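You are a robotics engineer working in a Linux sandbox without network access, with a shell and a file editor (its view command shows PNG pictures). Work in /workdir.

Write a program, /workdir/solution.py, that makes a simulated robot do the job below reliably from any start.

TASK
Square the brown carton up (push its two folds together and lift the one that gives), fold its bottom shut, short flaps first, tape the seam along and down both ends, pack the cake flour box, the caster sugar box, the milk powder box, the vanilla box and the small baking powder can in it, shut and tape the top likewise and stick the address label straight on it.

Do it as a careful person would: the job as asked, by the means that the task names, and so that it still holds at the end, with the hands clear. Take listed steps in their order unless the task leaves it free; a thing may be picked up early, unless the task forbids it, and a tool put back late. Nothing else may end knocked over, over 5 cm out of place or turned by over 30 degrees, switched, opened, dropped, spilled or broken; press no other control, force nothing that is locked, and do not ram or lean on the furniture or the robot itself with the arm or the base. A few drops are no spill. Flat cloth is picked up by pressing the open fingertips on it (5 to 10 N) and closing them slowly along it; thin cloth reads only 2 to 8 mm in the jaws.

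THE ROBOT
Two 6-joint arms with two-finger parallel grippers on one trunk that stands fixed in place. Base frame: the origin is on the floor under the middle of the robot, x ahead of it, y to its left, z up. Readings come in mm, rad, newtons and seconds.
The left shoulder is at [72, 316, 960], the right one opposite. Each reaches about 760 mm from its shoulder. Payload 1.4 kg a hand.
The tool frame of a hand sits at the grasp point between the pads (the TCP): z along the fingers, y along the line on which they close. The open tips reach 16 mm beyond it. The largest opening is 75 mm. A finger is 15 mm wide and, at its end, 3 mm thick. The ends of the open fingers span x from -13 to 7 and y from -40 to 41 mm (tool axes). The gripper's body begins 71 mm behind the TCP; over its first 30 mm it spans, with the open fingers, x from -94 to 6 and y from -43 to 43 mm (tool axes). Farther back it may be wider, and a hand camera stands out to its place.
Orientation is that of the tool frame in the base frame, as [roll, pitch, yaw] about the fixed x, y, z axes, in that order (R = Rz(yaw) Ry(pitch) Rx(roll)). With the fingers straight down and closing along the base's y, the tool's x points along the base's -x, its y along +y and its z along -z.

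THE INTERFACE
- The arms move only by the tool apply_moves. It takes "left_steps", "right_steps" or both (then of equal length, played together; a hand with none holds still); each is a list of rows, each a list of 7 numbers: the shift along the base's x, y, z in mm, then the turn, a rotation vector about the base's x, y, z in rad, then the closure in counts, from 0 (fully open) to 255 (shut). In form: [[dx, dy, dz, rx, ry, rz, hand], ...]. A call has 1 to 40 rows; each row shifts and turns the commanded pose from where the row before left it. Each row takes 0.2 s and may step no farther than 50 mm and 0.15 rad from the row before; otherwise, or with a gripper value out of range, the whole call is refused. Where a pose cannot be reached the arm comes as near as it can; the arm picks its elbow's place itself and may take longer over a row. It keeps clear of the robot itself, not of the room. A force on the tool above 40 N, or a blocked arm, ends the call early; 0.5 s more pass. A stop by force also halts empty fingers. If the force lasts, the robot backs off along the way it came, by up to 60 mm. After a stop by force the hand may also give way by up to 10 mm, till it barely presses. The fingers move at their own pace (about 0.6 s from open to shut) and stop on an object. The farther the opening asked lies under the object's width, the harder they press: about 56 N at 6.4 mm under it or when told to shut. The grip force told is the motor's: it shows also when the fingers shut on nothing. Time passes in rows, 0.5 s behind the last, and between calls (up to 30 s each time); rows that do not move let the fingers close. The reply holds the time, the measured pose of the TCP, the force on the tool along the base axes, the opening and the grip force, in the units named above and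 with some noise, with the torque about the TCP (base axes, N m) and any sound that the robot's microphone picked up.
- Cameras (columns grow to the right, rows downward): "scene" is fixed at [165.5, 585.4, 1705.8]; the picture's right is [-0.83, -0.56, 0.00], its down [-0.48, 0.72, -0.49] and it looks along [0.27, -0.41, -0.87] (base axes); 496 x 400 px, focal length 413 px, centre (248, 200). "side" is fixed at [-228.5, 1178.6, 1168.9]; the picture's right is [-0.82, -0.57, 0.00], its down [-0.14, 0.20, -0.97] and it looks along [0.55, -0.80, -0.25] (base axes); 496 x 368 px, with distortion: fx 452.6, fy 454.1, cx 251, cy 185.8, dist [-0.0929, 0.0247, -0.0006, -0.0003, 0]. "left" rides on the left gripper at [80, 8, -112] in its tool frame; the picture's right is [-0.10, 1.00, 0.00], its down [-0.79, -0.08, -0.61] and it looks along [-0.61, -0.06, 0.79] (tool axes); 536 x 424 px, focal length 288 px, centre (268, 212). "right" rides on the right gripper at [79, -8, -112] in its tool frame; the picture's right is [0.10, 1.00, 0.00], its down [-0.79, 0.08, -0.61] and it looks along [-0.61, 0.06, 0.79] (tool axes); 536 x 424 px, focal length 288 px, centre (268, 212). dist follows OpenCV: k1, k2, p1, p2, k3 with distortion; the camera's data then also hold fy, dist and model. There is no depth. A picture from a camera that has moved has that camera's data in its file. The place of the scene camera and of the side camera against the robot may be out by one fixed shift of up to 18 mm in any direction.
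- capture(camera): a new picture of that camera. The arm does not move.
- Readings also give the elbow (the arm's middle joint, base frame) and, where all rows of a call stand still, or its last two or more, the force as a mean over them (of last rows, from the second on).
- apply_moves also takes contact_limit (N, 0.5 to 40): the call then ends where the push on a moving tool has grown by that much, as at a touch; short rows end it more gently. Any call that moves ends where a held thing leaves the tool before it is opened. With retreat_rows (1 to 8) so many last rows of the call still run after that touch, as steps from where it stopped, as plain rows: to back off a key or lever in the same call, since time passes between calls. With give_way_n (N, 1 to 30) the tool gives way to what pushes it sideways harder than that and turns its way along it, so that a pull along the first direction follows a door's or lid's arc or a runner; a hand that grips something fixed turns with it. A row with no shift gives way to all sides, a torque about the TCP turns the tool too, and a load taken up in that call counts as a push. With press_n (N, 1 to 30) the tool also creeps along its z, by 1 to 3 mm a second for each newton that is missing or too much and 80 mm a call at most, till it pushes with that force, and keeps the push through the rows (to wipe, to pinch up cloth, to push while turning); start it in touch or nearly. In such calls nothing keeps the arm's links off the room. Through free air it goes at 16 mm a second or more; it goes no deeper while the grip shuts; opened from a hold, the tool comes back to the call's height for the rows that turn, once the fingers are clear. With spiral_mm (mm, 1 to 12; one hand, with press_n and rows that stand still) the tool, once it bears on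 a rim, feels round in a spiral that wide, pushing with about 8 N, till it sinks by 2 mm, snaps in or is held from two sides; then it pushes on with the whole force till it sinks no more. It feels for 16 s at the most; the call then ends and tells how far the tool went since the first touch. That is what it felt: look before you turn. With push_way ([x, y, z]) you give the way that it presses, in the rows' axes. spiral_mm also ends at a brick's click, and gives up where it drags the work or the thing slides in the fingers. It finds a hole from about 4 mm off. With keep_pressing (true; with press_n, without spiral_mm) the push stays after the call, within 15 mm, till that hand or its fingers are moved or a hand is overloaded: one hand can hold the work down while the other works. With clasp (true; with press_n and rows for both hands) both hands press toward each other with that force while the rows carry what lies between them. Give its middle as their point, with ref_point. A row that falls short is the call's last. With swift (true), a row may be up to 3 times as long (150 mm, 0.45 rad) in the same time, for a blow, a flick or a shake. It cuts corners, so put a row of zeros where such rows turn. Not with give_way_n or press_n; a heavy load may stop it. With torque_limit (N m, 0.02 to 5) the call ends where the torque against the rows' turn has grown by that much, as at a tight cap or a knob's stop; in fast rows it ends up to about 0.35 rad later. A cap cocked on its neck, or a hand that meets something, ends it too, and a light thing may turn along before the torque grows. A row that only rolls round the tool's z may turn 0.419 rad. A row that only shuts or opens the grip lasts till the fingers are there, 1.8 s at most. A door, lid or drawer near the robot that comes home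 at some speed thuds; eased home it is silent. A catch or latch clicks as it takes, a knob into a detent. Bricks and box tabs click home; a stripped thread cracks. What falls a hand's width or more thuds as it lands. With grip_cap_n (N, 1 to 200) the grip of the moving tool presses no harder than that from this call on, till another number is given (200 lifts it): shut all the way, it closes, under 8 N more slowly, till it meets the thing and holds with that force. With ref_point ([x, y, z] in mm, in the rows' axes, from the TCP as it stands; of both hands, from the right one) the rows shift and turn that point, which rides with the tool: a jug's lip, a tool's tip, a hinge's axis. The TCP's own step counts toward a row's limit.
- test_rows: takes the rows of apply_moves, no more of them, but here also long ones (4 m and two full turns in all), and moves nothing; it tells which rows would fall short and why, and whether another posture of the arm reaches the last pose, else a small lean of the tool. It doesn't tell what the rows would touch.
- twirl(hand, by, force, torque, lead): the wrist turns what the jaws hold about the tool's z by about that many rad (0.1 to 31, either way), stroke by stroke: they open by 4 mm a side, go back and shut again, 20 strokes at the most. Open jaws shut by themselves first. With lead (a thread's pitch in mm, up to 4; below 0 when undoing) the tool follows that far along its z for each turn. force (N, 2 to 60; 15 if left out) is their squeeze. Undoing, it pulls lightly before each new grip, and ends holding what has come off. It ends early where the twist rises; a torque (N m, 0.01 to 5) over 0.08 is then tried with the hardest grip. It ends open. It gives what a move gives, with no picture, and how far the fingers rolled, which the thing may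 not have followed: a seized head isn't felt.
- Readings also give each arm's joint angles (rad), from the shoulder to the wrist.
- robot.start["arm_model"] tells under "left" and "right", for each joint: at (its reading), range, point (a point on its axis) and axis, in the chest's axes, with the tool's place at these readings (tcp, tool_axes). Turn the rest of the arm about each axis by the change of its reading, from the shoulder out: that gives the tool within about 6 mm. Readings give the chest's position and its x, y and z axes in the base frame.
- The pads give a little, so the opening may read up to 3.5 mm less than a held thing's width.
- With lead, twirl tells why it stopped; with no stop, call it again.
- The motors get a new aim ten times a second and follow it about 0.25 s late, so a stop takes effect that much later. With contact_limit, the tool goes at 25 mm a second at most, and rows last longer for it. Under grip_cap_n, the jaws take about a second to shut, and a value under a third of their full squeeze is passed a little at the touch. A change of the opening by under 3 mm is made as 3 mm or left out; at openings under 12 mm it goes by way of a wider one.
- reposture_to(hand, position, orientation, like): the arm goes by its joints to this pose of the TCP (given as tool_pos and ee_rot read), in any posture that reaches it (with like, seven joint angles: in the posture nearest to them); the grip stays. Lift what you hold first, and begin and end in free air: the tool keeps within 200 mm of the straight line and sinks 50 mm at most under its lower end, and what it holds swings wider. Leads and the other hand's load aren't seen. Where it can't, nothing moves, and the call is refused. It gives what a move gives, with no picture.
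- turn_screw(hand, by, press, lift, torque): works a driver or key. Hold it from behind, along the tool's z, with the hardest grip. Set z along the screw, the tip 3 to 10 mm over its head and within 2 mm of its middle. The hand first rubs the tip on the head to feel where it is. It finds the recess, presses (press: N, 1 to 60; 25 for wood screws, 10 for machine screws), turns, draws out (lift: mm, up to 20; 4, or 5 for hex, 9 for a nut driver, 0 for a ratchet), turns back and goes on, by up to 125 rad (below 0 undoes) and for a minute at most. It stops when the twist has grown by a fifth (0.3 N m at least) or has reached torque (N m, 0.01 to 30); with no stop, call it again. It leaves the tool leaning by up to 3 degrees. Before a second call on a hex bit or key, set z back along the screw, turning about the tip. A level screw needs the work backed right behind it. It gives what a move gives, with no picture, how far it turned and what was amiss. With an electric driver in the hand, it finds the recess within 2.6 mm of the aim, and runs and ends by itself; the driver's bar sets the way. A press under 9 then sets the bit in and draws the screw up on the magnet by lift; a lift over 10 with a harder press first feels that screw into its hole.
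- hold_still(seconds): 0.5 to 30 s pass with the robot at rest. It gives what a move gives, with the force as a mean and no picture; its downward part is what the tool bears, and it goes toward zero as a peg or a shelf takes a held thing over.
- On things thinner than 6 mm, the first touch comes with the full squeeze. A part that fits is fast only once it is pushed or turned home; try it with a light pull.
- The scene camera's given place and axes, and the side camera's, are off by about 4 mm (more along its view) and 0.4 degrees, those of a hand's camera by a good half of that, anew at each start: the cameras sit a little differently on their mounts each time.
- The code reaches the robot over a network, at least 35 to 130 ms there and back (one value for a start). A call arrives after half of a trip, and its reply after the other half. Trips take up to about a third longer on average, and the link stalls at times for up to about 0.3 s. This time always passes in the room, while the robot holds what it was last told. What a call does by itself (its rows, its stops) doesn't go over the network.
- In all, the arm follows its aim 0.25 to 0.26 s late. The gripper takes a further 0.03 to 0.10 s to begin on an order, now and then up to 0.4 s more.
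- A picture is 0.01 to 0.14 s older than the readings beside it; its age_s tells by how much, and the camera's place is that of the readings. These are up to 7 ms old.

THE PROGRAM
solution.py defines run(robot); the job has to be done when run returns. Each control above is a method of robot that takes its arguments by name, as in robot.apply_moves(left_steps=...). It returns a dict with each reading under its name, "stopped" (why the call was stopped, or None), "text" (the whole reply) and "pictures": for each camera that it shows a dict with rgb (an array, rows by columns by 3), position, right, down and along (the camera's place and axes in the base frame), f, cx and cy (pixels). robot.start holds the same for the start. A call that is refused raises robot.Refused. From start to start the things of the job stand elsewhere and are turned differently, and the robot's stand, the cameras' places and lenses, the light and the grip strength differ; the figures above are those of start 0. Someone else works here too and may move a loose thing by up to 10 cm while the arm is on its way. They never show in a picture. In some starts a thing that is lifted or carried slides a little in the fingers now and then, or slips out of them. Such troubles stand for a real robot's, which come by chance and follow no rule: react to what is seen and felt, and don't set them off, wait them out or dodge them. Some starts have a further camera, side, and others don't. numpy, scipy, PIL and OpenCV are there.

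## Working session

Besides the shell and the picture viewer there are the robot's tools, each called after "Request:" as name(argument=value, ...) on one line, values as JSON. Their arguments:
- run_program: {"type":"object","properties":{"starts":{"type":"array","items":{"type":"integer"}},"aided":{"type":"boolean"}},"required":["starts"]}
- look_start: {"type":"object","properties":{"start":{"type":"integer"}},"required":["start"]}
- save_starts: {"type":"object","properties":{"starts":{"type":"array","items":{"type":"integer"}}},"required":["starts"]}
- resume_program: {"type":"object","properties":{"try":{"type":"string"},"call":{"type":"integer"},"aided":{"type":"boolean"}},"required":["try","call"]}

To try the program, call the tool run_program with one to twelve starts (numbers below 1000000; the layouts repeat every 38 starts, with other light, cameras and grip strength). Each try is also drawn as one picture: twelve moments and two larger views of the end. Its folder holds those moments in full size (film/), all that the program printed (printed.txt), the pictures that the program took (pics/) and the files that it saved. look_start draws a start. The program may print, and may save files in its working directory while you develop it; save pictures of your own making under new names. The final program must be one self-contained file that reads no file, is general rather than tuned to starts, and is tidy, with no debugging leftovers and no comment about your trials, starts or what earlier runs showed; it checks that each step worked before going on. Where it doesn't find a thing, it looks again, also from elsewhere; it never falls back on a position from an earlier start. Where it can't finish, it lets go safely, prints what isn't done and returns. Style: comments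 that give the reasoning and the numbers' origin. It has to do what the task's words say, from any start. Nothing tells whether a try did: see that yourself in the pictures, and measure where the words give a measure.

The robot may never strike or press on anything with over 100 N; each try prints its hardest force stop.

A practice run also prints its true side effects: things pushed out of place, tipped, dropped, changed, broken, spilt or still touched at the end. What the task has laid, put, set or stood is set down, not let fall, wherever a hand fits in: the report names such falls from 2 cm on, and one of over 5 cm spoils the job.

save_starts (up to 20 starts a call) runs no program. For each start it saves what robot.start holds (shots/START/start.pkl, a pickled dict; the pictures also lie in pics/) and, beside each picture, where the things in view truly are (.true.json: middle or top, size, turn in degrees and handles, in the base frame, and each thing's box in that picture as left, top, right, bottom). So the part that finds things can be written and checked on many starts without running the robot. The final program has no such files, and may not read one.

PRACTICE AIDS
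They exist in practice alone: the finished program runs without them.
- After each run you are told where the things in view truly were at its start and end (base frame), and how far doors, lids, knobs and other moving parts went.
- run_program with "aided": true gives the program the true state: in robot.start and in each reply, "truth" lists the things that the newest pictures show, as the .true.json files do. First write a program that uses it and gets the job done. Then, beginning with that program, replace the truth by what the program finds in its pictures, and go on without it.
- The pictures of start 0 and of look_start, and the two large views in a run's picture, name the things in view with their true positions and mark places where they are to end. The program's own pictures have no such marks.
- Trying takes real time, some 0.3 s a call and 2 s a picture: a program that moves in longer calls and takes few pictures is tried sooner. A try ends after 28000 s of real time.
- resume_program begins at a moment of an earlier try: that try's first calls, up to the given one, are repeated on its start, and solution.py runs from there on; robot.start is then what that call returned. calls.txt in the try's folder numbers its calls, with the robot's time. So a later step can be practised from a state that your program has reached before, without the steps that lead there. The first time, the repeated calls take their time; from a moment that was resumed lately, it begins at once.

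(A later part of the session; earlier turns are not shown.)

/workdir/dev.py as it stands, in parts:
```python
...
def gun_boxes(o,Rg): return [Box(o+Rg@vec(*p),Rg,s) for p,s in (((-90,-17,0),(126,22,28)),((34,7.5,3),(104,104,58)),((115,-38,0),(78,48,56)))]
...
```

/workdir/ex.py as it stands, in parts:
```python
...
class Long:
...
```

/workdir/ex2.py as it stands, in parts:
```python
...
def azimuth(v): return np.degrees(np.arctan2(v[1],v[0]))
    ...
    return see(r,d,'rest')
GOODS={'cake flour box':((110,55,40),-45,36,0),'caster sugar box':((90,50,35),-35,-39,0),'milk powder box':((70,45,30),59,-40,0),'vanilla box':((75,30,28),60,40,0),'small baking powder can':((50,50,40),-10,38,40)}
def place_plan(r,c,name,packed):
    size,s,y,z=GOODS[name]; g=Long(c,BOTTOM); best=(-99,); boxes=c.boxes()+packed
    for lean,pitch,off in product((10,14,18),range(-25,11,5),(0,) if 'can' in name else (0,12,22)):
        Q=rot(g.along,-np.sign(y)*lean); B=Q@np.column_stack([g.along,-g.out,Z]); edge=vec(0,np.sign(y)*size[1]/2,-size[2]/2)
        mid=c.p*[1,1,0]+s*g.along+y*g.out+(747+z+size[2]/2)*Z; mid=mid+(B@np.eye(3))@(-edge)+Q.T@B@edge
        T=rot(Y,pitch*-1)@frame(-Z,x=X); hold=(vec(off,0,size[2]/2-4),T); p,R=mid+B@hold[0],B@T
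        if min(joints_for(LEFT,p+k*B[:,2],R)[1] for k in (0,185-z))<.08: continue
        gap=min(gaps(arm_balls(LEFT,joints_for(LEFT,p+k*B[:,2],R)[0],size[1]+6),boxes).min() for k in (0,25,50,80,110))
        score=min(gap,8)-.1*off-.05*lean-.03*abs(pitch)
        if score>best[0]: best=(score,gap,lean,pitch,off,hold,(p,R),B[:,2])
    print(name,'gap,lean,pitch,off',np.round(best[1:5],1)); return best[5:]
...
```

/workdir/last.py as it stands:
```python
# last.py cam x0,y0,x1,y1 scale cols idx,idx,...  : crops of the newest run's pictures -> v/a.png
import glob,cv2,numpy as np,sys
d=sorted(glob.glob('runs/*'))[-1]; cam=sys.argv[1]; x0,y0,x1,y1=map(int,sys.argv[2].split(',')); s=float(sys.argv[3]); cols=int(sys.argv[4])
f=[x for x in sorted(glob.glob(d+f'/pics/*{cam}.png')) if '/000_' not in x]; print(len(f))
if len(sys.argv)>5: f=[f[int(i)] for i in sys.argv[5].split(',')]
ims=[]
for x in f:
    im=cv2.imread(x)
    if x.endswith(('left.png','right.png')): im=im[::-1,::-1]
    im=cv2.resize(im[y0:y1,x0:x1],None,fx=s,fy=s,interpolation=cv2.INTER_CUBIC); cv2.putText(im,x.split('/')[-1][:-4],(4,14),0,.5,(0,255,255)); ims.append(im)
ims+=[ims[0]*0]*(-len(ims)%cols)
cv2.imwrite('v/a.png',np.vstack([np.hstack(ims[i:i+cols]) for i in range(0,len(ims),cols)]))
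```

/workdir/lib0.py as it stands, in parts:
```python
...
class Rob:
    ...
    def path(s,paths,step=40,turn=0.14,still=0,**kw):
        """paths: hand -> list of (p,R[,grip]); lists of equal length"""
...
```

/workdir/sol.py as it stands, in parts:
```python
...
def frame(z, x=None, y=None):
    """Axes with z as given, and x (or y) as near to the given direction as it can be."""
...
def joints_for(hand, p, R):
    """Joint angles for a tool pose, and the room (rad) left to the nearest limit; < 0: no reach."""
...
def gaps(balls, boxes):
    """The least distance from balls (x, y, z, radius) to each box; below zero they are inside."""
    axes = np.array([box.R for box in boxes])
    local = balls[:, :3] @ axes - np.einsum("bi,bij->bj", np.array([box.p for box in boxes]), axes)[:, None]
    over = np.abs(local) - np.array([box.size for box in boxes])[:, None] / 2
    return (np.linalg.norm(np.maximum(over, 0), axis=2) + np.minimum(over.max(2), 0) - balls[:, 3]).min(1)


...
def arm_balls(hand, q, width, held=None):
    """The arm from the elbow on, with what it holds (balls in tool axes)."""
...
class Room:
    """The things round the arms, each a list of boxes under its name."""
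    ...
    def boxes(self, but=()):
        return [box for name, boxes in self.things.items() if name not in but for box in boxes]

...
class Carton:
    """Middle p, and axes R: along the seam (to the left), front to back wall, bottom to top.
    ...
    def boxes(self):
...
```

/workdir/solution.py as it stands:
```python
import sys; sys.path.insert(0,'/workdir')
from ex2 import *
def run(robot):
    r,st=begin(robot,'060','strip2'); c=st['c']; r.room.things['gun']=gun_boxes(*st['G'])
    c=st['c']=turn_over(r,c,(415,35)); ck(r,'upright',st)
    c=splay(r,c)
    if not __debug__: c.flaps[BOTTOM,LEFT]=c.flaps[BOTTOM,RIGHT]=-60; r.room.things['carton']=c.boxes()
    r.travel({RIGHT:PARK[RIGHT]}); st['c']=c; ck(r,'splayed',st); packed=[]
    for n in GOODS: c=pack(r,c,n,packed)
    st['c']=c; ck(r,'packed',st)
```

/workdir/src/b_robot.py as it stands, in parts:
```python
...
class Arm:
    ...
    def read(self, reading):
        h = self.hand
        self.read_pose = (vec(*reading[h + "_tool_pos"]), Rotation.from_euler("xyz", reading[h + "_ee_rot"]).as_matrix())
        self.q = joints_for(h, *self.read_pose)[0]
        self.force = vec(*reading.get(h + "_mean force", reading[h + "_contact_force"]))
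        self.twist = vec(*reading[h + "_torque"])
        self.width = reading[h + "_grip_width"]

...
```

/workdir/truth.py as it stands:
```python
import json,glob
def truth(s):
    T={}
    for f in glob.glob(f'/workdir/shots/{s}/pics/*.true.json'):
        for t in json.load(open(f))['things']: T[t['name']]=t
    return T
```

```bash
cd /workdir && cat > /tmp/t.py <<'E'
import sys; sys.path.insert(0,'/workdir')
from ex2 import *
import ex2
for az,sf in ((120,-60),(135,-60),(120,-45)):
  c=Carton(vec(415,35,794),rot(Z,az)@np.diag([1.,-1,-1]),90,{(e,w):90*(e==TOP) for e in (BOTTOM,TOP) for w in WALLS})
  c.flaps[BOTTOM,LEFT]=c.flaps[BOTTOM,RIGHT]=sf; c.flaps[BOTTOM,FRONT]=c.flaps[BOTTOM,BACK]=5; packed=[]; g=Long(c,BOTTOM); print(az,sf)
  for n in GOODS:
    size,s,y,z=GOODS[n]; hold,(p,R),up=place_plan(None,c,n,packed); boxes=c.boxes()+packed
    w=[]
    for k in (0,25,50,80,110):
        B=arm_balls(LEFT,joints_for(LEFT,p+k*up,R)[0],size[1]+6); G=np.array([gaps(B[i:i+1],boxes) for i in range(len(B))]); i,j=np.unravel_index(G.argmin(),G.shape); w.append((round(G.min(),1),k,np.round((B[i,:3]-p-k*up)@R).tolist(),int(j)))
    print('   ',min(w))
    packed.append(Box(c.p*[1,1,0]+s*g.along+y*g.out+(747+z+size[2]/2)*Z,np.column_stack([g.along,-g.out,Z]),size))
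E
python3 /tmp/t.py
```

```text
120 -60
cake flour box gap,lean,pitch,off [  6.2  14.  -25.    0. ]
    (np.float64(6.2), 0, [7.0, 55.0, -58.0], 7)
caster sugar box gap,lean,pitch,off [ -1.4  10.  -20.    0. ]
    (np.float64(-1.4), 0, [7.0, -53.0, -58.0], 0)
milk powder box gap,lean,pitch,off [-0.3 10.  -5.   0. ]
    (np.float64(-0.3), 0, [82.0, 8.0, -123.0], 10)
vanilla box gap,lean,pitch,off [ 4. 14.  5. 22.]
    (np.float64(4.0), 0, [-67.0, -18.0, -26.0], 12)
small baking powder can gap,lean,pitch,off [ 8.6 18.  -5.   0. ]
    (np.float64(8.6), 50, [-78.0, -53.0, -58.0], 1)
135 -60
cake flour box gap,lean,pitch,off [  6.2  14.  -25.    0. ]
    (np.float64(6.2), 0, [7.0, 55.0, -58.0], 7)
caster sugar box gap,lean,pitch,off [ -1.4  10.  -20.    0. ]
    (np.float64(-1.4), 0, [7.0, -53.0, -58.0], 0)
milk powder box gap,lean,pitch,off [-0.3 10.  -5.   0. ]
    (np.float64(-0.3), 0, [82.0, 8.0, -123.0], 10)
vanilla box gap,lean,pitch,off [ 4.5 10.   5.  22. ]
    (np.float64(4.5), 0, [-67.0, -18.0, -26.0], 12)
small baking powder can gap,lean,pitch,off [  8.7  18.  -10.    0. ]
    (np.float64(8.7), 50, [-50.0, -53.0, -58.0], 1)
120 -45
cake flour box gap,lean,pitch,off [  6.2  14.  -25.    0. ]
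    (np.float64(6.2), 0, [7.0, 55.0, -58.0], 7)
caster sugar box gap,lean,pitch,off [ -1.4  10.  -20.    0. ]
    (np.float64(-1.4), 0, [7.0, -53.0, -58.0], 0)
milk powder box gap,lean,pitch,off [ -2.6  10.  -25.   12. ]
    (np.float64(-2.6), 0, [18.0, 0.0, -122.0], 10)
vanilla box gap,lean,pitch,off [ 0.9 14.  10.  22. ]
    (np.float64(0.9), 0, [82.0, -8.0, -123.0], 10)
small baking powder can gap,lean,pitch,off [ 8.6 18.  -5.   0. ]
    (np.float64(8.6), 50, [-78.0, -53.0, -58.0], 1)
```

```bash
cd /workdir && sed -i "s/((90,50,35),-35,-39,0)/((90,50,35),-35,-37,0)/; s/size\[2\]\/2-4),T)/size[2]\/2-1),T)/; s/product((10,14,18)/product((10,12,14,18)/" ex2.py && python3 -O mock.py
```

```text
MOCK OK calls 67 robot s 154 cpu 4.4
```

Request:
resume_program(try="060_start36", call=318, aided=true)

```text
start 36: the program ran to its end; ended at 741 s after 128 calls; force stops 0; side effects: none; picture: runs/061_start36/film.png
truly, at the start (base frame, mm): brown carton middle [423.0, 95.0, 742.0], turned -88.0 degrees; cake flour box middle [457.0, 333.0, 764.0], turned -170.0 degrees; brown carton inside top [379.0, 94.0, 818.0], turned -88.0 degrees; caster sugar box middle [442.0, 417.0, 761.0], turned -170.0 degrees; milk powder box middle [472.0, 500.0, 759.0], turned -170.0 degrees; vanilla box middle [455.0, 566.0, 758.0], turned -170.0 degrees; small baking powder can middle [365.0, 514.0, 764.0], turned -170.0 degrees; address label middle [393.0, -417.0, 823.0], turned -88.0 degrees; brown carton back bottom flap middle [338.0, -57.0, 751.0], turned to 0.0 degrees (shut 90.0, open 0.0); brown carton front bottom flap middle [334.0, 92.0, 742.0], turned to 0.0 degrees (shut 90.0, open 0.0); brown carton left bottom flap middle [337.0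, 128.0, 748.0], turned to 0.0 degrees (shut 90.0, open 0.0); brown carton back wall middle [427.0, -55.0, 751.0], turned to 178.0 degrees (shut 90.0, open 0.0); brown carton left wall middle [422.0, 130.0, 748.0], turned to 2.0 degrees (shut 90.0, open 0.0); brown carton back top flap middle [516.0, -53.0, 751.0], turned to 0.0 degrees (shut 90.0, open 0.0); brown carton front top flap middle [512.0, 97.0, 742.0], turned to 0.0 degrees (shut 90.0, open 0.0); brown carton left top flap middle [507.0, 132.0, 748.0], turned to 0.0 degrees (shut 90.0, open 0.0)
truly, at the end (base frame, mm): brown carton middle [369.0, -24.0, 792.0], turned 126.0 degrees; cake flour box middle [490.0, 3.0, 767.0], turned 125.0 degrees; brown carton inside top [432.0, 21.0, 748.0], turned 126.0 degrees; caster sugar box middle [430.0, -31.0, 765.0], turned 127.0 degrees; milk powder box middle [365.0, 62.0, 762.0], turned 129.0 degrees; vanilla box middle [419.0, 94.0, 761.0], turned 126.0 degrees; small baking powder can middle [467.0, 26.0, 807.0], turned 128.0 degrees; address label middle [393.0, -417.0, 823.0], turned -88.0 degrees; brown carton front top flap middle [372.0, -22.0, 881.0], turned to 5.0 degrees (shut 90.0, open 0.0); brown carton back top flap middle [487.0, 69.0, 881.0], turned to 5.1 degrees (shut 90.0, open 0.0); brown carton left top flap middle [505.0, -79.0, 874.0], turned to -24.9 degrees (shut 90.0, open 0.0); brown carton right top flap middle [354.0, 128.0, 873.0], turned to -26.3 degrees (shut 90.0, open 0.0); brown carton back wall middle [490.0, 71.0, 792.0], turned to 92.5 degrees (shut 90.0, open 0.0); brown carton left wall middle [495.0, -67.0, 792.0], turned to 87.5 degrees (shut 90.0, open 0.0); brown carton right wall middle [364.0, 115.0, 792.0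], turned to 87.5 degrees (shut 90.0, open 0.0); brown carton front bottom flap middle [400.0, -1.0, 742.0], turned to 90.2 degrees (shut 90.0, open 0.0)
truly, parts that move: brown carton back bottom flap turns from 90 (shut) to 0 (open) degrees: 0 at the start, 0 to 90.3 on the way, 90.2 at the end; brown carton front bottom flap turns from 90 (shut) to 0 (open) degrees: 0 at the start, 0 to 90.3 on the way, 90.2 at the end; brown carton left bottom flap turns from 90 (shut) to 0 (open) degrees: 0 at the start, 0 to 90 on the way, 89.9 at the end; brown carton back wall turns from 90 (shut) to 0 (open) degrees: 178 at the start, 92.4 to 178 on the way, 92.5 at the end; brown carton left wall turns from 90 (shut) to 0 (open) degrees: 2 at the start, 2 to 87.6 on the way, 87.5 at the end; brown carton back top flap turns from 90 (shut) to 0 (open) degrees: 0 at the start, 0 to 5.2 on the way, 5.1 at the end; brown carton front top flap turns from 90 (shut) to 0 (open) degrees: 0 at the start, 0 to 5.5 on the way, 5 at the end; brown carton left top flap turns from 90 (shut) to 0 (open) degrees: 0 at the start, -46 to 2.3 on the way, -24.9 at the end
```

```bash
cd /workdir; cat $(ls -d runs/*|tail -1)/log.txt | cut -c1-220;  python3 last.py scene 100,60,400,330 0.9 6
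```

```text
RESUME MISMATCH right [ 447.4 -206.   863.5] [ 448.  -209.7  864.3]
meet [351.6 126.5 819.7] [468.3 -67.6 806.4] 226.46074510439422
clasp [array([351.6, 127.6, 819.7]), array([462.6, -69.9, 808.6])]
clasp #324 p [422.6  32.5 867.7] az 121 el -1 pitch -90 skew 87.5 bb=90 bl=90 bf=90 br=90 tb=5 res 0.5/6
high #327 p [400.   24.9 846.2] az 119 el 6 pitch 107 skew 87.5 bb=90 bl=90 bf=90 br=90 tb=5 tf=5 tr=2 res 0.6/7
z140 #329 p [395.3  20.9 818.5] az 119 el 6 pitch 103 skew 87.5 bb=90 bl=90 bf=90 br=90 tb=5 tf=5 tr=2 res 0.6/7
[array([342.7, 120.8, 877.8]), array([451.9, -78.3, 863.7])]
z118 #331 p [406.   22.  804.5] az 120 el 1 pitch 99 skew 87.5 bb=90 bl=90 bf=90 br=90 tb=5 tf=5 tr=2 res 0.5/7
[array([352.1, 127. , 854.5]), array([467.7, -68.1, 858.1])]
z99 #333 p [406.8  22.  792.3] az 120 el 0 pitch 90 skew 87.5 bb=90 bl=90 bf=90 br=90 tb=5 tf=5 tr=2 res 0.5/6
[array([360.2, 131.7, 838.2]), array([475.8, -62.1, 844.3])]
over #335 p [406.9  22.1 792.3] az 120 el 0 pitch 90 skew 87.5 bb=90 bl=90 bf=90 br=90 tb=5 tf=5 tr=2 res 0.5/6
== CK upright call 336 t 566.2
splayed #341 p [415.   26.  792.3] az 124 el 0 pitch -90 skew 92.5 tf=90 tl=90 tb=90 tr=90 bf=5 bl=-48 bb=5 br=-46 res 0.5/6
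rest #344 p [411.4  18.5 792.3] az 126 el 0 pitch -90 skew 92.5 tf=90 tl=90 tb=90 tr=90 bf=5 bl=-26 bb=5 br=-25 res 0.5/6
== CK splayed call 346 t 593.3
cake flour box gap,lean,pitch,off [  6.1  14.  -25.    0. ]
gripped l p=[438.9 324.7 781.7] err=[-2.1  2.7 -1.3] rot=[0.5 0.1 0.1] F=[-0.6 -0.8  2.6] w=53.7
over {'name': 'cake flour box', 'centre': [447.0, -23.0, 951.0], 'size': [110.0, 55.0, 40.0], 'yaw': 127.0, 'tilt': 14, 'foot_top_z': [924.0, 978.0]}
low l p=[452.6  -7.3 814.7] err=[-1.1 -0.7 -1.1] rot=[-0.   0.1 -0.4] F=[ 0.6 -0.6  0.7] w=53.7
down l p=[458.7  -3.5 791.9] err=[-0.1 -0.6  1.3] rot=[-0.3 -0.  -0. ] F=[ 0.  -0.9  0. ] w=53.7
packed #366 p [414.6  16.  792.4] az 125 el -0 pitch -90 skew 92.5 tf=90 tl=90 tb=90 tr=90 bf=5 bl=-26 bb=5 br=-25 res 0.5/6
  at [-52.7  30.4 767. ] 127.0 0
caster sugar box gap,lean,pitch,off [  0.5  10.  -25.    0. ]
gripped l p=[427.4 406.2 780.7] err=[1.4 0.2 3.2] rot=[ 0.2 -0.3 -0.3] F=[-0.2 -0.1  2.5] w=48.9
over {'name': 'caster sugar box', 'centre': [453.0, -9.0, 948.0], 'size': [90.0, 50.0, 35.0], 'yaw': 126.0, 'tilt': 9, 'foot_top_z': [926.0, 970.0]}
low l p=[412.6 -26.3 804.4] err=[-0.7  1.5 -5.1] rot=[0.6 0.2 0.3] F=[ 2.7 -1.8 -1.2] w=48.9
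down l p=[411.  -31.  788.7] err=[ 1.4 -0.6  4.8] rot=[ 0.  -0.2  0.4] F=[-0.6  1.2  4.1] w=48.9
packed #386 p [413.8  14.  792.4] az 125 el -0 pitch -90 skew 92.5 tf=90 tl=90 tb=90 tr=90 bf=5 bl=-26 bb=5 br=-25 res 0.5/6
  at [-45.  -31.6 765. ] 127.0 0
milk powder box gap,lean,pitch,off [ -1.5  12.  -10.   12. ]
gripped l p=[444.6 487.6 771.8] err=[ 0.4  0.7 -1.2] rot=[ 0.2 -0.4 -0.1] F=[-0.1 -0.5  2.3] w=43.5
over {'name': 'milk powder box', 'centre': [400.0, 62.0, 945.0], 'size': [70.0, 45.0, 30.0], 'yaw': 127.0, 'tilt': 12, 'foot_top_z': [925.0, 965.0]}
low l p=[350.4  58.3 803. ] err=[ 0.8  2.9 -1.5] rot=[0.7 0.  0.5] F=[ 3.2 -0.9  0.6] w=43.5
down l p=[340.6  70.2 788.2] err=[-4.5 17.8  9.1] rot=[3.6 1.2 0.7] F=[-0.3  4.7  9.1] w=43.5
packed #405 p [413.5  12.8 792.3] az 126 el 0 pitch -90 skew 92.5 tf=90 tl=90 tb=90 tr=90 bf=5 bl=-26 bb=5 br=-25 res 0.6/6
  at [ 68.5 -30.4 762. ] 129.0 0
vanilla box gap,lean,pitch,off [-1.3 10.  -5.  22. ]
gripped l p=[419.9 550.9 771.5] err=[ 2.6 -0.3  0.5] rot=[ 0.4 -0.4 -0.3] F=[0.1 0.4 2.2] w=28.9
over {'name': 'vanilla box', 'centre': [401.0, 66.0, 941.0], 'size': [75.0, 30.0, 28.0], 'yaw': 126.0, 'tilt': 11, 'foot_top_z': [924.0, 959.0]}
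low l p=[392.1  95.9 801.2] err=[ 1.6 -1.4  0.4] rot=[-0.1 -0.2 -0.2] F=[-0.6 -0.8  1.5] w=28.9
down l p=[384.1 106.7 784.4] err=[-10.1   6.8   9.2] rot=[1.8 2.  0.1] F=[-4.  -0.1  7.2] w=28.9
packed #425 p [413.5  12.8 792.3] az 126 el 0 pitch -90 skew 92.5 tf=90 tl=90 tb=90 tr=90 bf=5 bl=-26 bb=5 br=-25 res 0.6/6
  at [ 63.1  32.5 761. ] 126.0 0
small baking powder can gap,lean,pitch,off [  9.2  18.  -10.    0. ]
gripped l p=[350.4 503.7 783.8] err=[1.4 0.7 0.8] rot=[ 0.4 -0.4 -0. ] F=[ 0.2 -0.1  1.9] w=49.4
over {'name': 'small baking powder can', 'centre': [428.0, -2.0, 954.0], 'size': [50.0, 50.0, 40.0], 'yaw': 126.0, 'tilt': 19, 'foot_top_z': [927.0, 981.0]}
low l p=[433.6  13.  856. ] err=[ 0.5 -1.6  0.4] rot=[ 0.1 -0.2 -0.1] F=[-0.3 -1.4  0.5] w=49.4
down l p=[438.5  19.2 832.6] err=[-1.1 -0.   1.7] rot=[0.2 0.  0.2] F=[-0.5 -1.4  2.6] w=49.4
packed #445 p [413.4  12.6 792.2] az 126 el -0 pitch -90 skew 92.5 tf=90 tl=90 tb=90 tr=90 bf=5 bl=-26 bb=5 br=-25 res 0.6/5
  at [-20.   31.9 807. ] 128.0 0
== CK packed call 446 t 740.6
23
```

View /workdir/v/a.png

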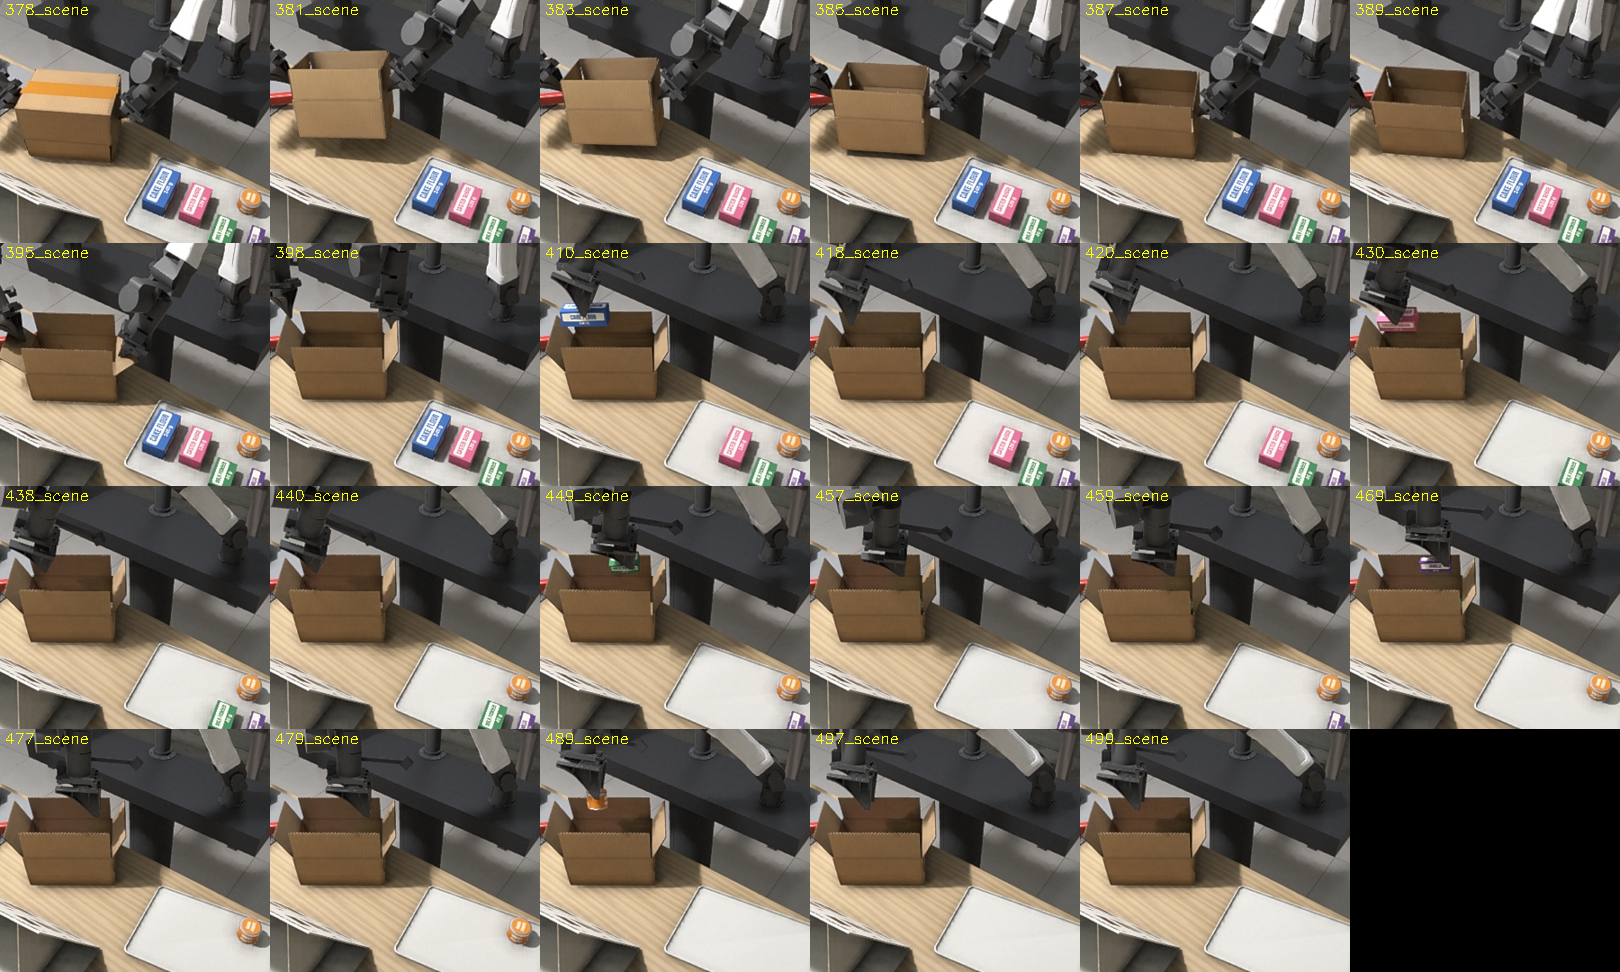

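```bash
cd /workdir
ls shots/36 shots/36/pics runs/009_start36/pics | head -70; cat crop.py; python3 - <<'E'
import cv2,glob,numpy as np
fs=sorted(glob.glob('/workdir/runs/009_start36/pics/*right.png'))
im=[cv2.imread(f) for f in fs][:8]
cv2.imwrite('/workdir/v/a.png',np.vstack([np.hstack(im[:3]),np.hstack(im[3:6])]))
E
```

```text
runs/009_start36/pics:
000_left.json
000_left.png
000_right.json
000_right.png
000_scene.json
000_scene.png
000_side.json
000_side.png
003_left.json
003_left.png
004_right.json
004_right.png
006_left.json
006_left.png
007_right.json
007_right.png
010_left.json
010_left.png
011_right.json
011_right.png
013_left.json
013_left.png
014_right.json
014_right.png
017_left.json
017_left.png
018_right.json
018_right.png
020_left.json
020_left.png
021_right.json
021_right.png
024_left.json
024_left.png
025_right.json
025_right.png
027_left.json
027_left.png
028_right.json
028_right.png
035_left.json
035_left.png
040_left.json
040_left.png
046_left.json
046_left.png
050_left.json
050_left.png

shots/36:
pics
start.pkl

shots/36/pics:
000_left.json
000_left.png
000_left.true.json
000_right.json
000_right.png
000_right.true.json
000_scene.json
000_scene.png
000_scene.true.json
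000_side.json
000_side.png
000_side.true.json
import sys,glob,cv2,numpy as np
# crop.py scale  file:x0,y0,x1,y1 ...   (hand pics are turned upright first)
s=float(sys.argv[1]); ims=[]
for a in sys.argv[2:]:
    f,b=a.split(':'); f=sorted(glob.glob(f))[-1]; im=cv2.imread(f)
    if f.endswith(('left.png','right.png')): im=im[::-1,::-1]
    x0,y0,x1,y1=map(int,b.split(',')); ims.append(cv2.resize(im[y0:y1,x0:x1],None,fx=s,fy=s,interpolation=cv2.INTER_CUBIC))
H=max(i.shape[0] for i in ims); cv2.imwrite('v/a.png',np.hstack([np.pad(i,((0,H-i.shape[0]),(0,4),(0,0))) for i in ims]))
```

View /workdir/v/a.png

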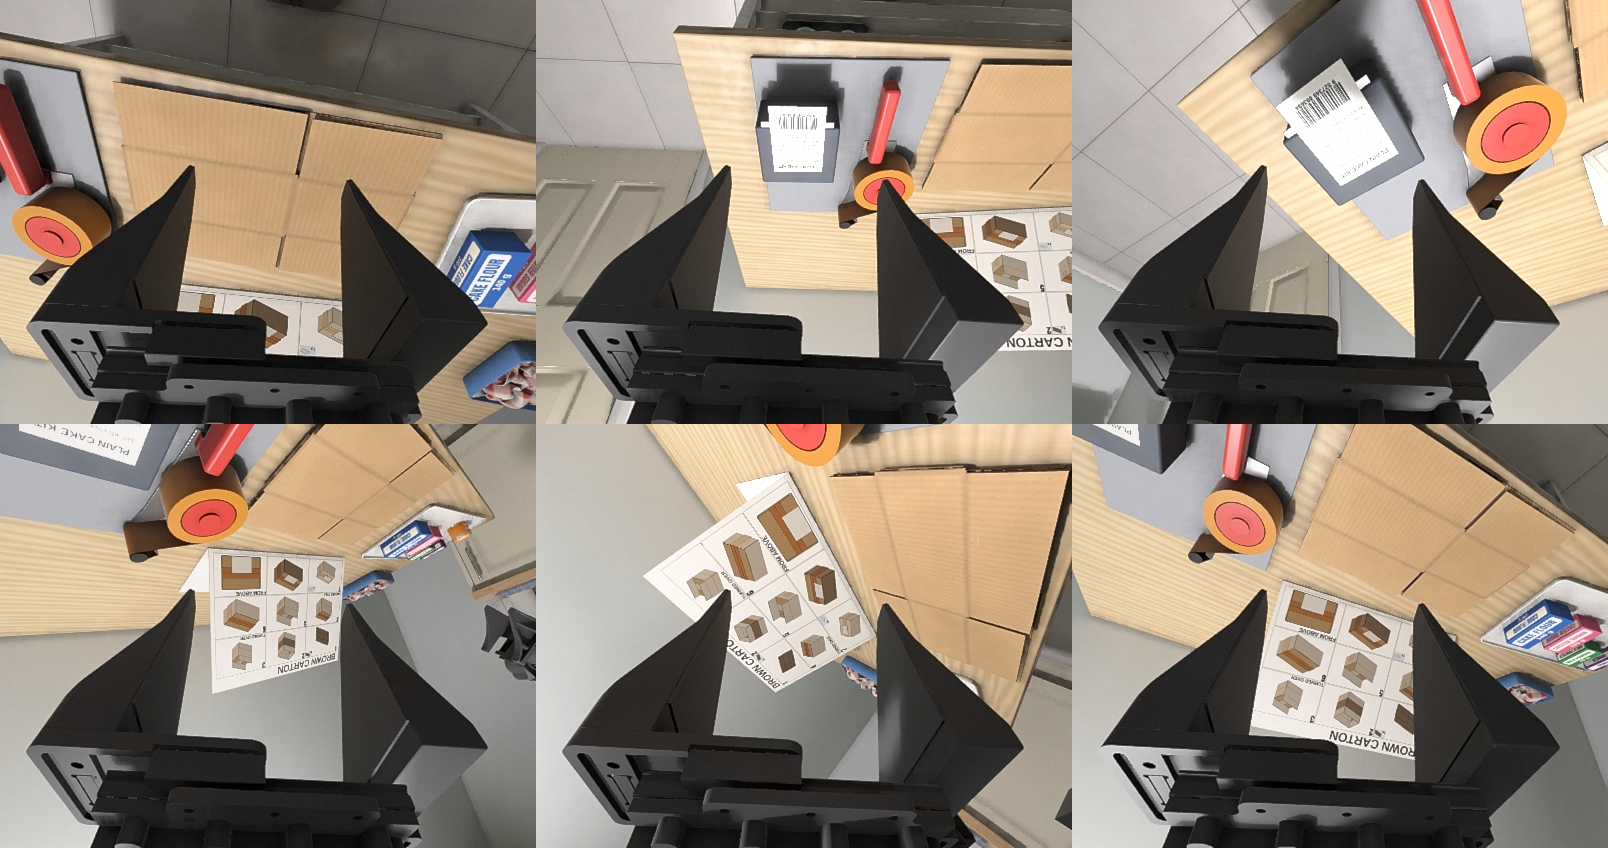

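```bash
cd /workdir && cat > t13.py <<'E'
from ex2 import *
def lay(n):
    T=truth.truth(n); l=T['address label']; p,G=vec(*l['centre']),rot(Z,l['yaw']+90); r=Room()
    r.things['feeder']=[Box(p*[1,1,0]+784*Z+37*G[:,0],G,(118,120,76))]; r.things['gun']=gun_boxes(p*[1,1,0]+G@vec(89,147,777),G)
    return p,G,r
def pinch(p,G,az,pitch,sx,depth=16):
    z=G@rot(Z,az)@rot(Y,pitch)@X; R=frame(z,y=sx*Z)
    # tip centre goes to a spot inside the overhang
    spot=p+G@vec(-57+18,-np.sin(np.radians(az))*22,0)
    return spot-R@vec(-3,0,16),R
if __name__=='__main__':
  for n in range(38):
    p,G,r=lay(n); out=''
    for sx in (1,-1):
      for pitch in (0,15):
        out+=' '
        for az in range(-90,91,15):
            P=pinch(p,G,az,pitch,sx); ok='+'
            for back_ in (0,35):
                q,room=joints_for(RIGHT,P[0]-back_*P[1][:,2],P[1])
                if room<.06: ok='.'; break
                g=gaps(arm_balls(RIGHT,q,20),r.boxes())
                if g.min()<4: ok='tbpfggg'[g.argmin()]
            out+=ok
    print(n,p[:2],round(azimuth(G[:,0])),out)
E
python3 t13.py; python3 crop.py 3 'runs/009_start36/pics/011_right.png:160,210,380,400' 'runs/009_start36/pics/018_right.png:230,250,360,340' 'start0/pics/000_side.png:330,120,496,260'
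```

```text
0 [ 480. -429.] 9  ............. ......+++.... ............. fff..........
1 [ 306. -392.] -2  .bb.......... b......bbb... ..b.....b.... bbb.......b..
2 [ 344. -559.] 10  ............. .....+++..... ............. b............
3 [ 433. -430.] 3  ............. .......+++... ............. fff..........
4 [ 410. -506.] 0  ............. ......+++.... ............. fff..........
5 [ 391. -378.] 0  ............. .......bb+... ............. .ffb.........
6 [ 384. -468.] 0  ............. ......bb+.... ............. ffb..........
7 [ 344. -357.] -1  ..b.......... +......bbbf.. .........b... .bbb.........
8 [ 406. -424.] -6  ............. .......bb+... ............. .ff+.........
9 [ 453. -401.] 11  ............. ......+++.... ............. fff..........
10 [ 482. -496.] 4  ............. ......+++.... ............. fff..........
11 [ 355. -388.] -1  .t........... .......bbb... ............. .bbb......+..
12 [ 398. -553.] 5  ............. .....+++..... ............. ff...........
13 [ 410. -441.] 3  ............. ......+b+.... ............. fff..........
14 [ 403. -424.] 12  ............. ......bb+.... ............. ff...........
15 [ 375. -378.] 2  .t........... .......bbb... ............. .fbb.........
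16 [ 379. -398.] -2  ............. .......bb+... ............. .fbb.........
17 [ 431. -364.] 3  ............. .......+++... ............. .ff+.........
18 [ 320. -459.] 0  t............ ......bb+.... ............. fbb..........
19 [ 459. -466.] 15  ............. .....++++.... ............. ff...........
20 [ 320. -359.] 0  .bb.....b.... +......bbb... ........bb... .bbb......b..
21 [ 469. -452.] -1  ............. .......+++... ............. fff+.........
22 [ 290. -458.] 1  b............ ......bb+.... .......b..... bb...........
23 [ 437. -339.] 3  ............. ........++f.. ............. .ff+.........
24 [ 373. -492.] -7  ............. .......b+.... ............. ffb..........
25 [ 416. -470.] 11  ............. ......+++.... ............. ff...........
26 [ 453. -433.] -8  ............. .......+++... ............. .ff+.........
27 [ 361. -337.] -5  ..t.......... ........bbb.. ............. ..bbb......+.
28 [ 370. -409.] 0  .t........... .......bb+... ............. ffb..........
29 [ 345. -355.] -7  ..t.......... ........bbb.. .........b... .fbb.......+.
30 [ 455. -553.] 5  ............. .+...++++.... ............. fff..........
31 [ 357. -489.] 6  ............. ......b++.... ............. fb...........
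32 [ 399. -419.] -5  ............. .......bb+... ............. .ffb.........
33 [ 380. -373.] 10  ............. .......bb+... ........t.... fbb..........
34 [ 442. -359.] 2  ............. .......+++... ............. .ff+.........
35 [ 370. -504.] 9  ............. .....b++..... ............. fb...........
36 [ 393. -417.] 2  ............. .......b++... ............. ffb..........
37 [ 470. -385.] 4  ............. .......+++... ............. .ff+.........
```

View /workdir/v/a.png

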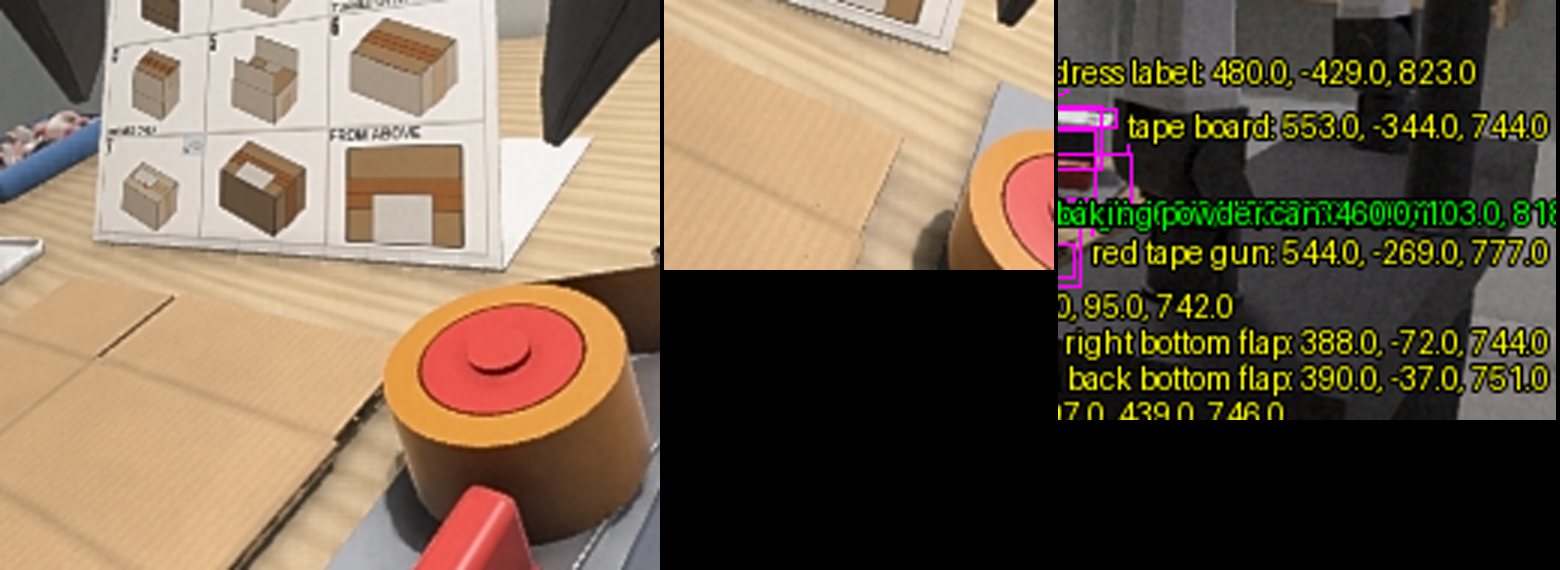

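```bash
cd /workdir && python3 - <<'E'
s=open('t13.py').read()
s=s.replace("z=G@rot(Z,az)@rot(Y,pitch)@X; R=frame(z,y=sx*Z)","R=G@rot(Y,pitch)@rot(Z,az)@frame(X,y=sx*Z)")
s=s.replace("for pitch in (0,15):","for pitch in (20,30,45,60):").replace("range(-90,91,15)","range(-60,61,15)").replace("spot=p+G@vec(-57+18,-np.sin(np.radians(az))*22,0)","spot=p+G@vec(-57+14,0,6)")
open('t13.py','w').write(s)
E
python3 t13.py
```

```text
0 [ 480. -429.] 9  ...++++.. +++++++.. +++++++.. +++++++.. ....+.... gg++..... gg++..... gg++.....
1 [ 306. -392.] -2  .....bbb. .....b++. ....bb++. ..++++++f b........ g........ gb....... gg+++....
2 [ 344. -559.] 10  ..b+++... ..b+++... .+++++... ++++++... ......... ......... ......... .........
3 [ 433. -430.] 3  ....++++. +..+++++. ++++++++. ++++++++. g........ gg....... gg+++.... gg+++....
4 [ 410. -506.] 0  ...++++.. ...++++.. +++++++.. +++++++.. ......... g........ gg++..... gg++.....
5 [ 391. -378.] 0  .....bb+. .....+++. .+.+++++. .+++++++. gb....... gg....... gg+.+.... gg+++....
6 [ 384. -468.] 0  ....b++.. ....++++. +.++++++. ++++++++. ......... g........ gg.+..... gg++.....
7 [ 344. -357.] -1  ......bb. .....b++f .....+++f ..++++++f bb....... gg....... gg+...... gg+++....
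8 [ 406. -424.] -6  .....+++. ....++++. .+++++++. .+++++++. gg....... gg....... gg+++.... gg+++....
9 [ 453. -401.] 11  ....+++.. ...+++++. ++++++++. +++++++.. ......... gg....... gg++..... gg++.....
10 [ 482. -496.] 4  ...++++.. +++++++.. +++++++.. +++++++.. ....+.... gg++..... gg++..... gg++.....
11 [ 355. -388.] -1  .....bbb. .....+++. ....++++. .+++++++. b........ gg....... gg+...... gg+++....
12 [ 398. -553.] 5  ...+++... ..+++++.. +++++++.. +++++++.. ......... ..+...... gg....... .........
13 [ 410. -441.] 3  ....+++.. ....++++. ++++++++. ++++++++. ......... gg....... gg++..... gg++.....
14 [ 403. -424.] 12  ...+b++.. ...++++.. ..+++++.. +++++++.. ......... ......... gg....... gg+......
15 [ 375. -378.] 2  .....bbb. .....+++. ....++++. .+++++++. b........ gg....... gg+...... gg+++....
16 [ 379. -398.] -2  .....bbb. .....+++. .+.+++++. .+++++++. g........ gg....... gg+...... gg+++....
17 [ 431. -364.] 3  .....+++. ....++++. .+++++++. .+++++++. gg....... gg+...... gg+++.... gg++++...
18 [ 320. -459.] 0  ....bb+.. ....+++.. ...+++++. ..++++++. ......... ......... g........ gg++.....
19 [ 459. -466.] 15  ...++++.. .++++++.. +++++++.. +++++++.. ......... ..+...... gg+...... gg.......
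20 [ 320. -359.] 0  .....bbb. .....bb+f .....+++f ..++++++f bb....... gb....... gg....... gg+++....
21 [ 469. -452.] -1  ....++++. ++++++++. ++++++++. ++++++++. gg....... gg+++.... gg+++.... gg+++....
22 [ 290. -458.] 1  ....bb+.. ....+++.. ...+++++. ..++++++. ......... ......... ......... g........
23 [ 437. -339.] 3  .....+++. .+...+++f .+++++++f .+++++++f gg....... gg+...... gg++++... gg++++...
24 [ 373. -492.] -7  ....bb+.. ....++++. +.++++++. ++++++++. ......... gg....... gg++..... gg++.....
25 [ 416. -470.] 11  ...++++.. ..+++++.. .++++++.. +++++++.. ......... ......... gg+...... gg.......
26 [ 453. -433.] -8  .....+++. .+++++++. .+++++++. .+++++++. gg....... gg++.+... gg++++... gg++++...
27 [ 361. -337.] -5  ......bbb ......++f .....+++f ..++++++f bbb...... gg+...... gg++..... gg++++...
28 [ 370. -409.] 0  .....bb+. ....++++. ...+++++. .+++++++. b........ gg....... gg....... gg+++....
29 [ 345. -355.] -7  ......bbb ......++f .....+++f ..++++++f bb....... gg+...... gg+...... gg++++...
30 [ 455. -553.] 5  ..+++++.. .++++++.. +++++++.. ++++++... ...+..... gg+...... gg+...... .........
31 [ 357. -489.] 6  ...bb++.. ...++++.. ..+++++.. +++++++.. ......... ......... g........ gg.......
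32 [ 399. -419.] -5  .....+b+. ....++++. .+++++++. .+++++++. gg....... gg....... gg+++.... gg+++....
33 [ 380. -373.] 10  ....bbb+. ....++++. ...+++++. .+++++++. ......... g........ gg....... gg++.....
34 [ 442. -359.] 2  .....+++. .+..++++. .+++++++f .+++++++. gg....... gg+...... gg++++... gg++++...
35 [ 370. -504.] 9  ...b++... ..+++++.. ..+++++.. +++++++.. ......... ......... ......... .........
36 [ 393. -417.] 2  ....bb++. ....++++. +..+++++. ++++++++. g........ gg....... gg+...... gg+++....
37 [ 470. -385.] 4  ....++++. ++.+++++. ++++++++. ++++++++. gg...+... gg+++.... gg+++.... gg+++....
```

```bash
cd /workdir && cat > /tmp/t.py <<'E'
import sys; sys.path.insert(0,'/workdir')
from t13 import *
r=Room()
for ctr in ((415,20),(380,-60),(430,110)):
  for pitch,az in ((30,15),(40,15),(40,30),(55,15),(40,0)):
    out=''
    for laz in range(-75,136,15):
        G=rot(Z,laz); c=Box(vec(*ctr,794),G,(227,157,108)); o=''
        for side in (1,-1):
            p=vec(*ctr,850)+side*36*G[:,1]; ok='+'
            for up,bk in ((0,0),(70,0),(5,40)):
                P=pinch(p+up*Z-bk*G[:,0],G,az,pitch,1); q,room=joints_for(RIGHT,*P)
                if room<.06: ok='.'; break
                g=gaps(arm_balls(RIGHT,q,0),r.boxes()+[c])
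                if g.min()<0: ok='tbpc'[g.argmin()]
            o+=ok
        out+=' '+o
    print(ctr,pitch,az,out)
print(list(range(-75,136,15)))
E
python3 /tmp/t.py
```

```text
(415, 20) 30 15  .. .. .. .. .. .. ++ ++ ++ ++ ++ ++ .. .. ..
(415, 20) 40 15  .. .. .. .. .. .. ++ ++ ++ ++ ++ +. .. .. ..
(415, 20) 40 30  .. .. .. .. .. .. c+ c+ c+ c+ c. .. .. .. ..
(415, 20) 55 15  .. .. .. .. .. .. .+ ++ ++ ++ ++ +. .. .. ..
(415, 20) 40 0  .. .. .. .. .. .. .+ ++ ++ ++ ++ ++ +. .. ..
(380, -60) 30 15  .. .. .. .. .. .. .. .+ ++ ++ ++ ++ .. .. ..
(380, -60) 40 15  .. .. .. .. .. .. ++ ++ ++ ++ ++ ++ .. .. ..
(380, -60) 40 30  .. .. .. .. .. .. c+ c+ c+ c+ c. .. .. .. ..
(380, -60) 55 15  .. .. .. .. .. .. ++ ++ ++ ++ ++ ++ .. .. ..
(380, -60) 40 0  .. .. .. .. .. .. .+ ++ ++ ++ ++ ++ ++ .. ..
(430, 110) 30 15  .. .. .. .. .. .. ++ ++ ++ ++ ++ +. .. .. ..
(430, 110) 40 15  .. .. .. .. .. .. .+ ++ ++ ++ ++ +. .. .. ..
(430, 110) 40 30  .. .. .. .. .. .. c+ c+ c+ c+ c. .. .. .. ..
(430, 110) 55 15  .. .. .. .. .. .. .. ++ ++ ++ +. .. .. .. ..
(430, 110) 40 0  .. .. .. .. .. .. .. ++ ++ ++ ++ ++ +. .. ..
[-75, -60, -45, -30, -15, 0, 15, 30, 45, 60, 75, 90, 105, 120, 135]
```

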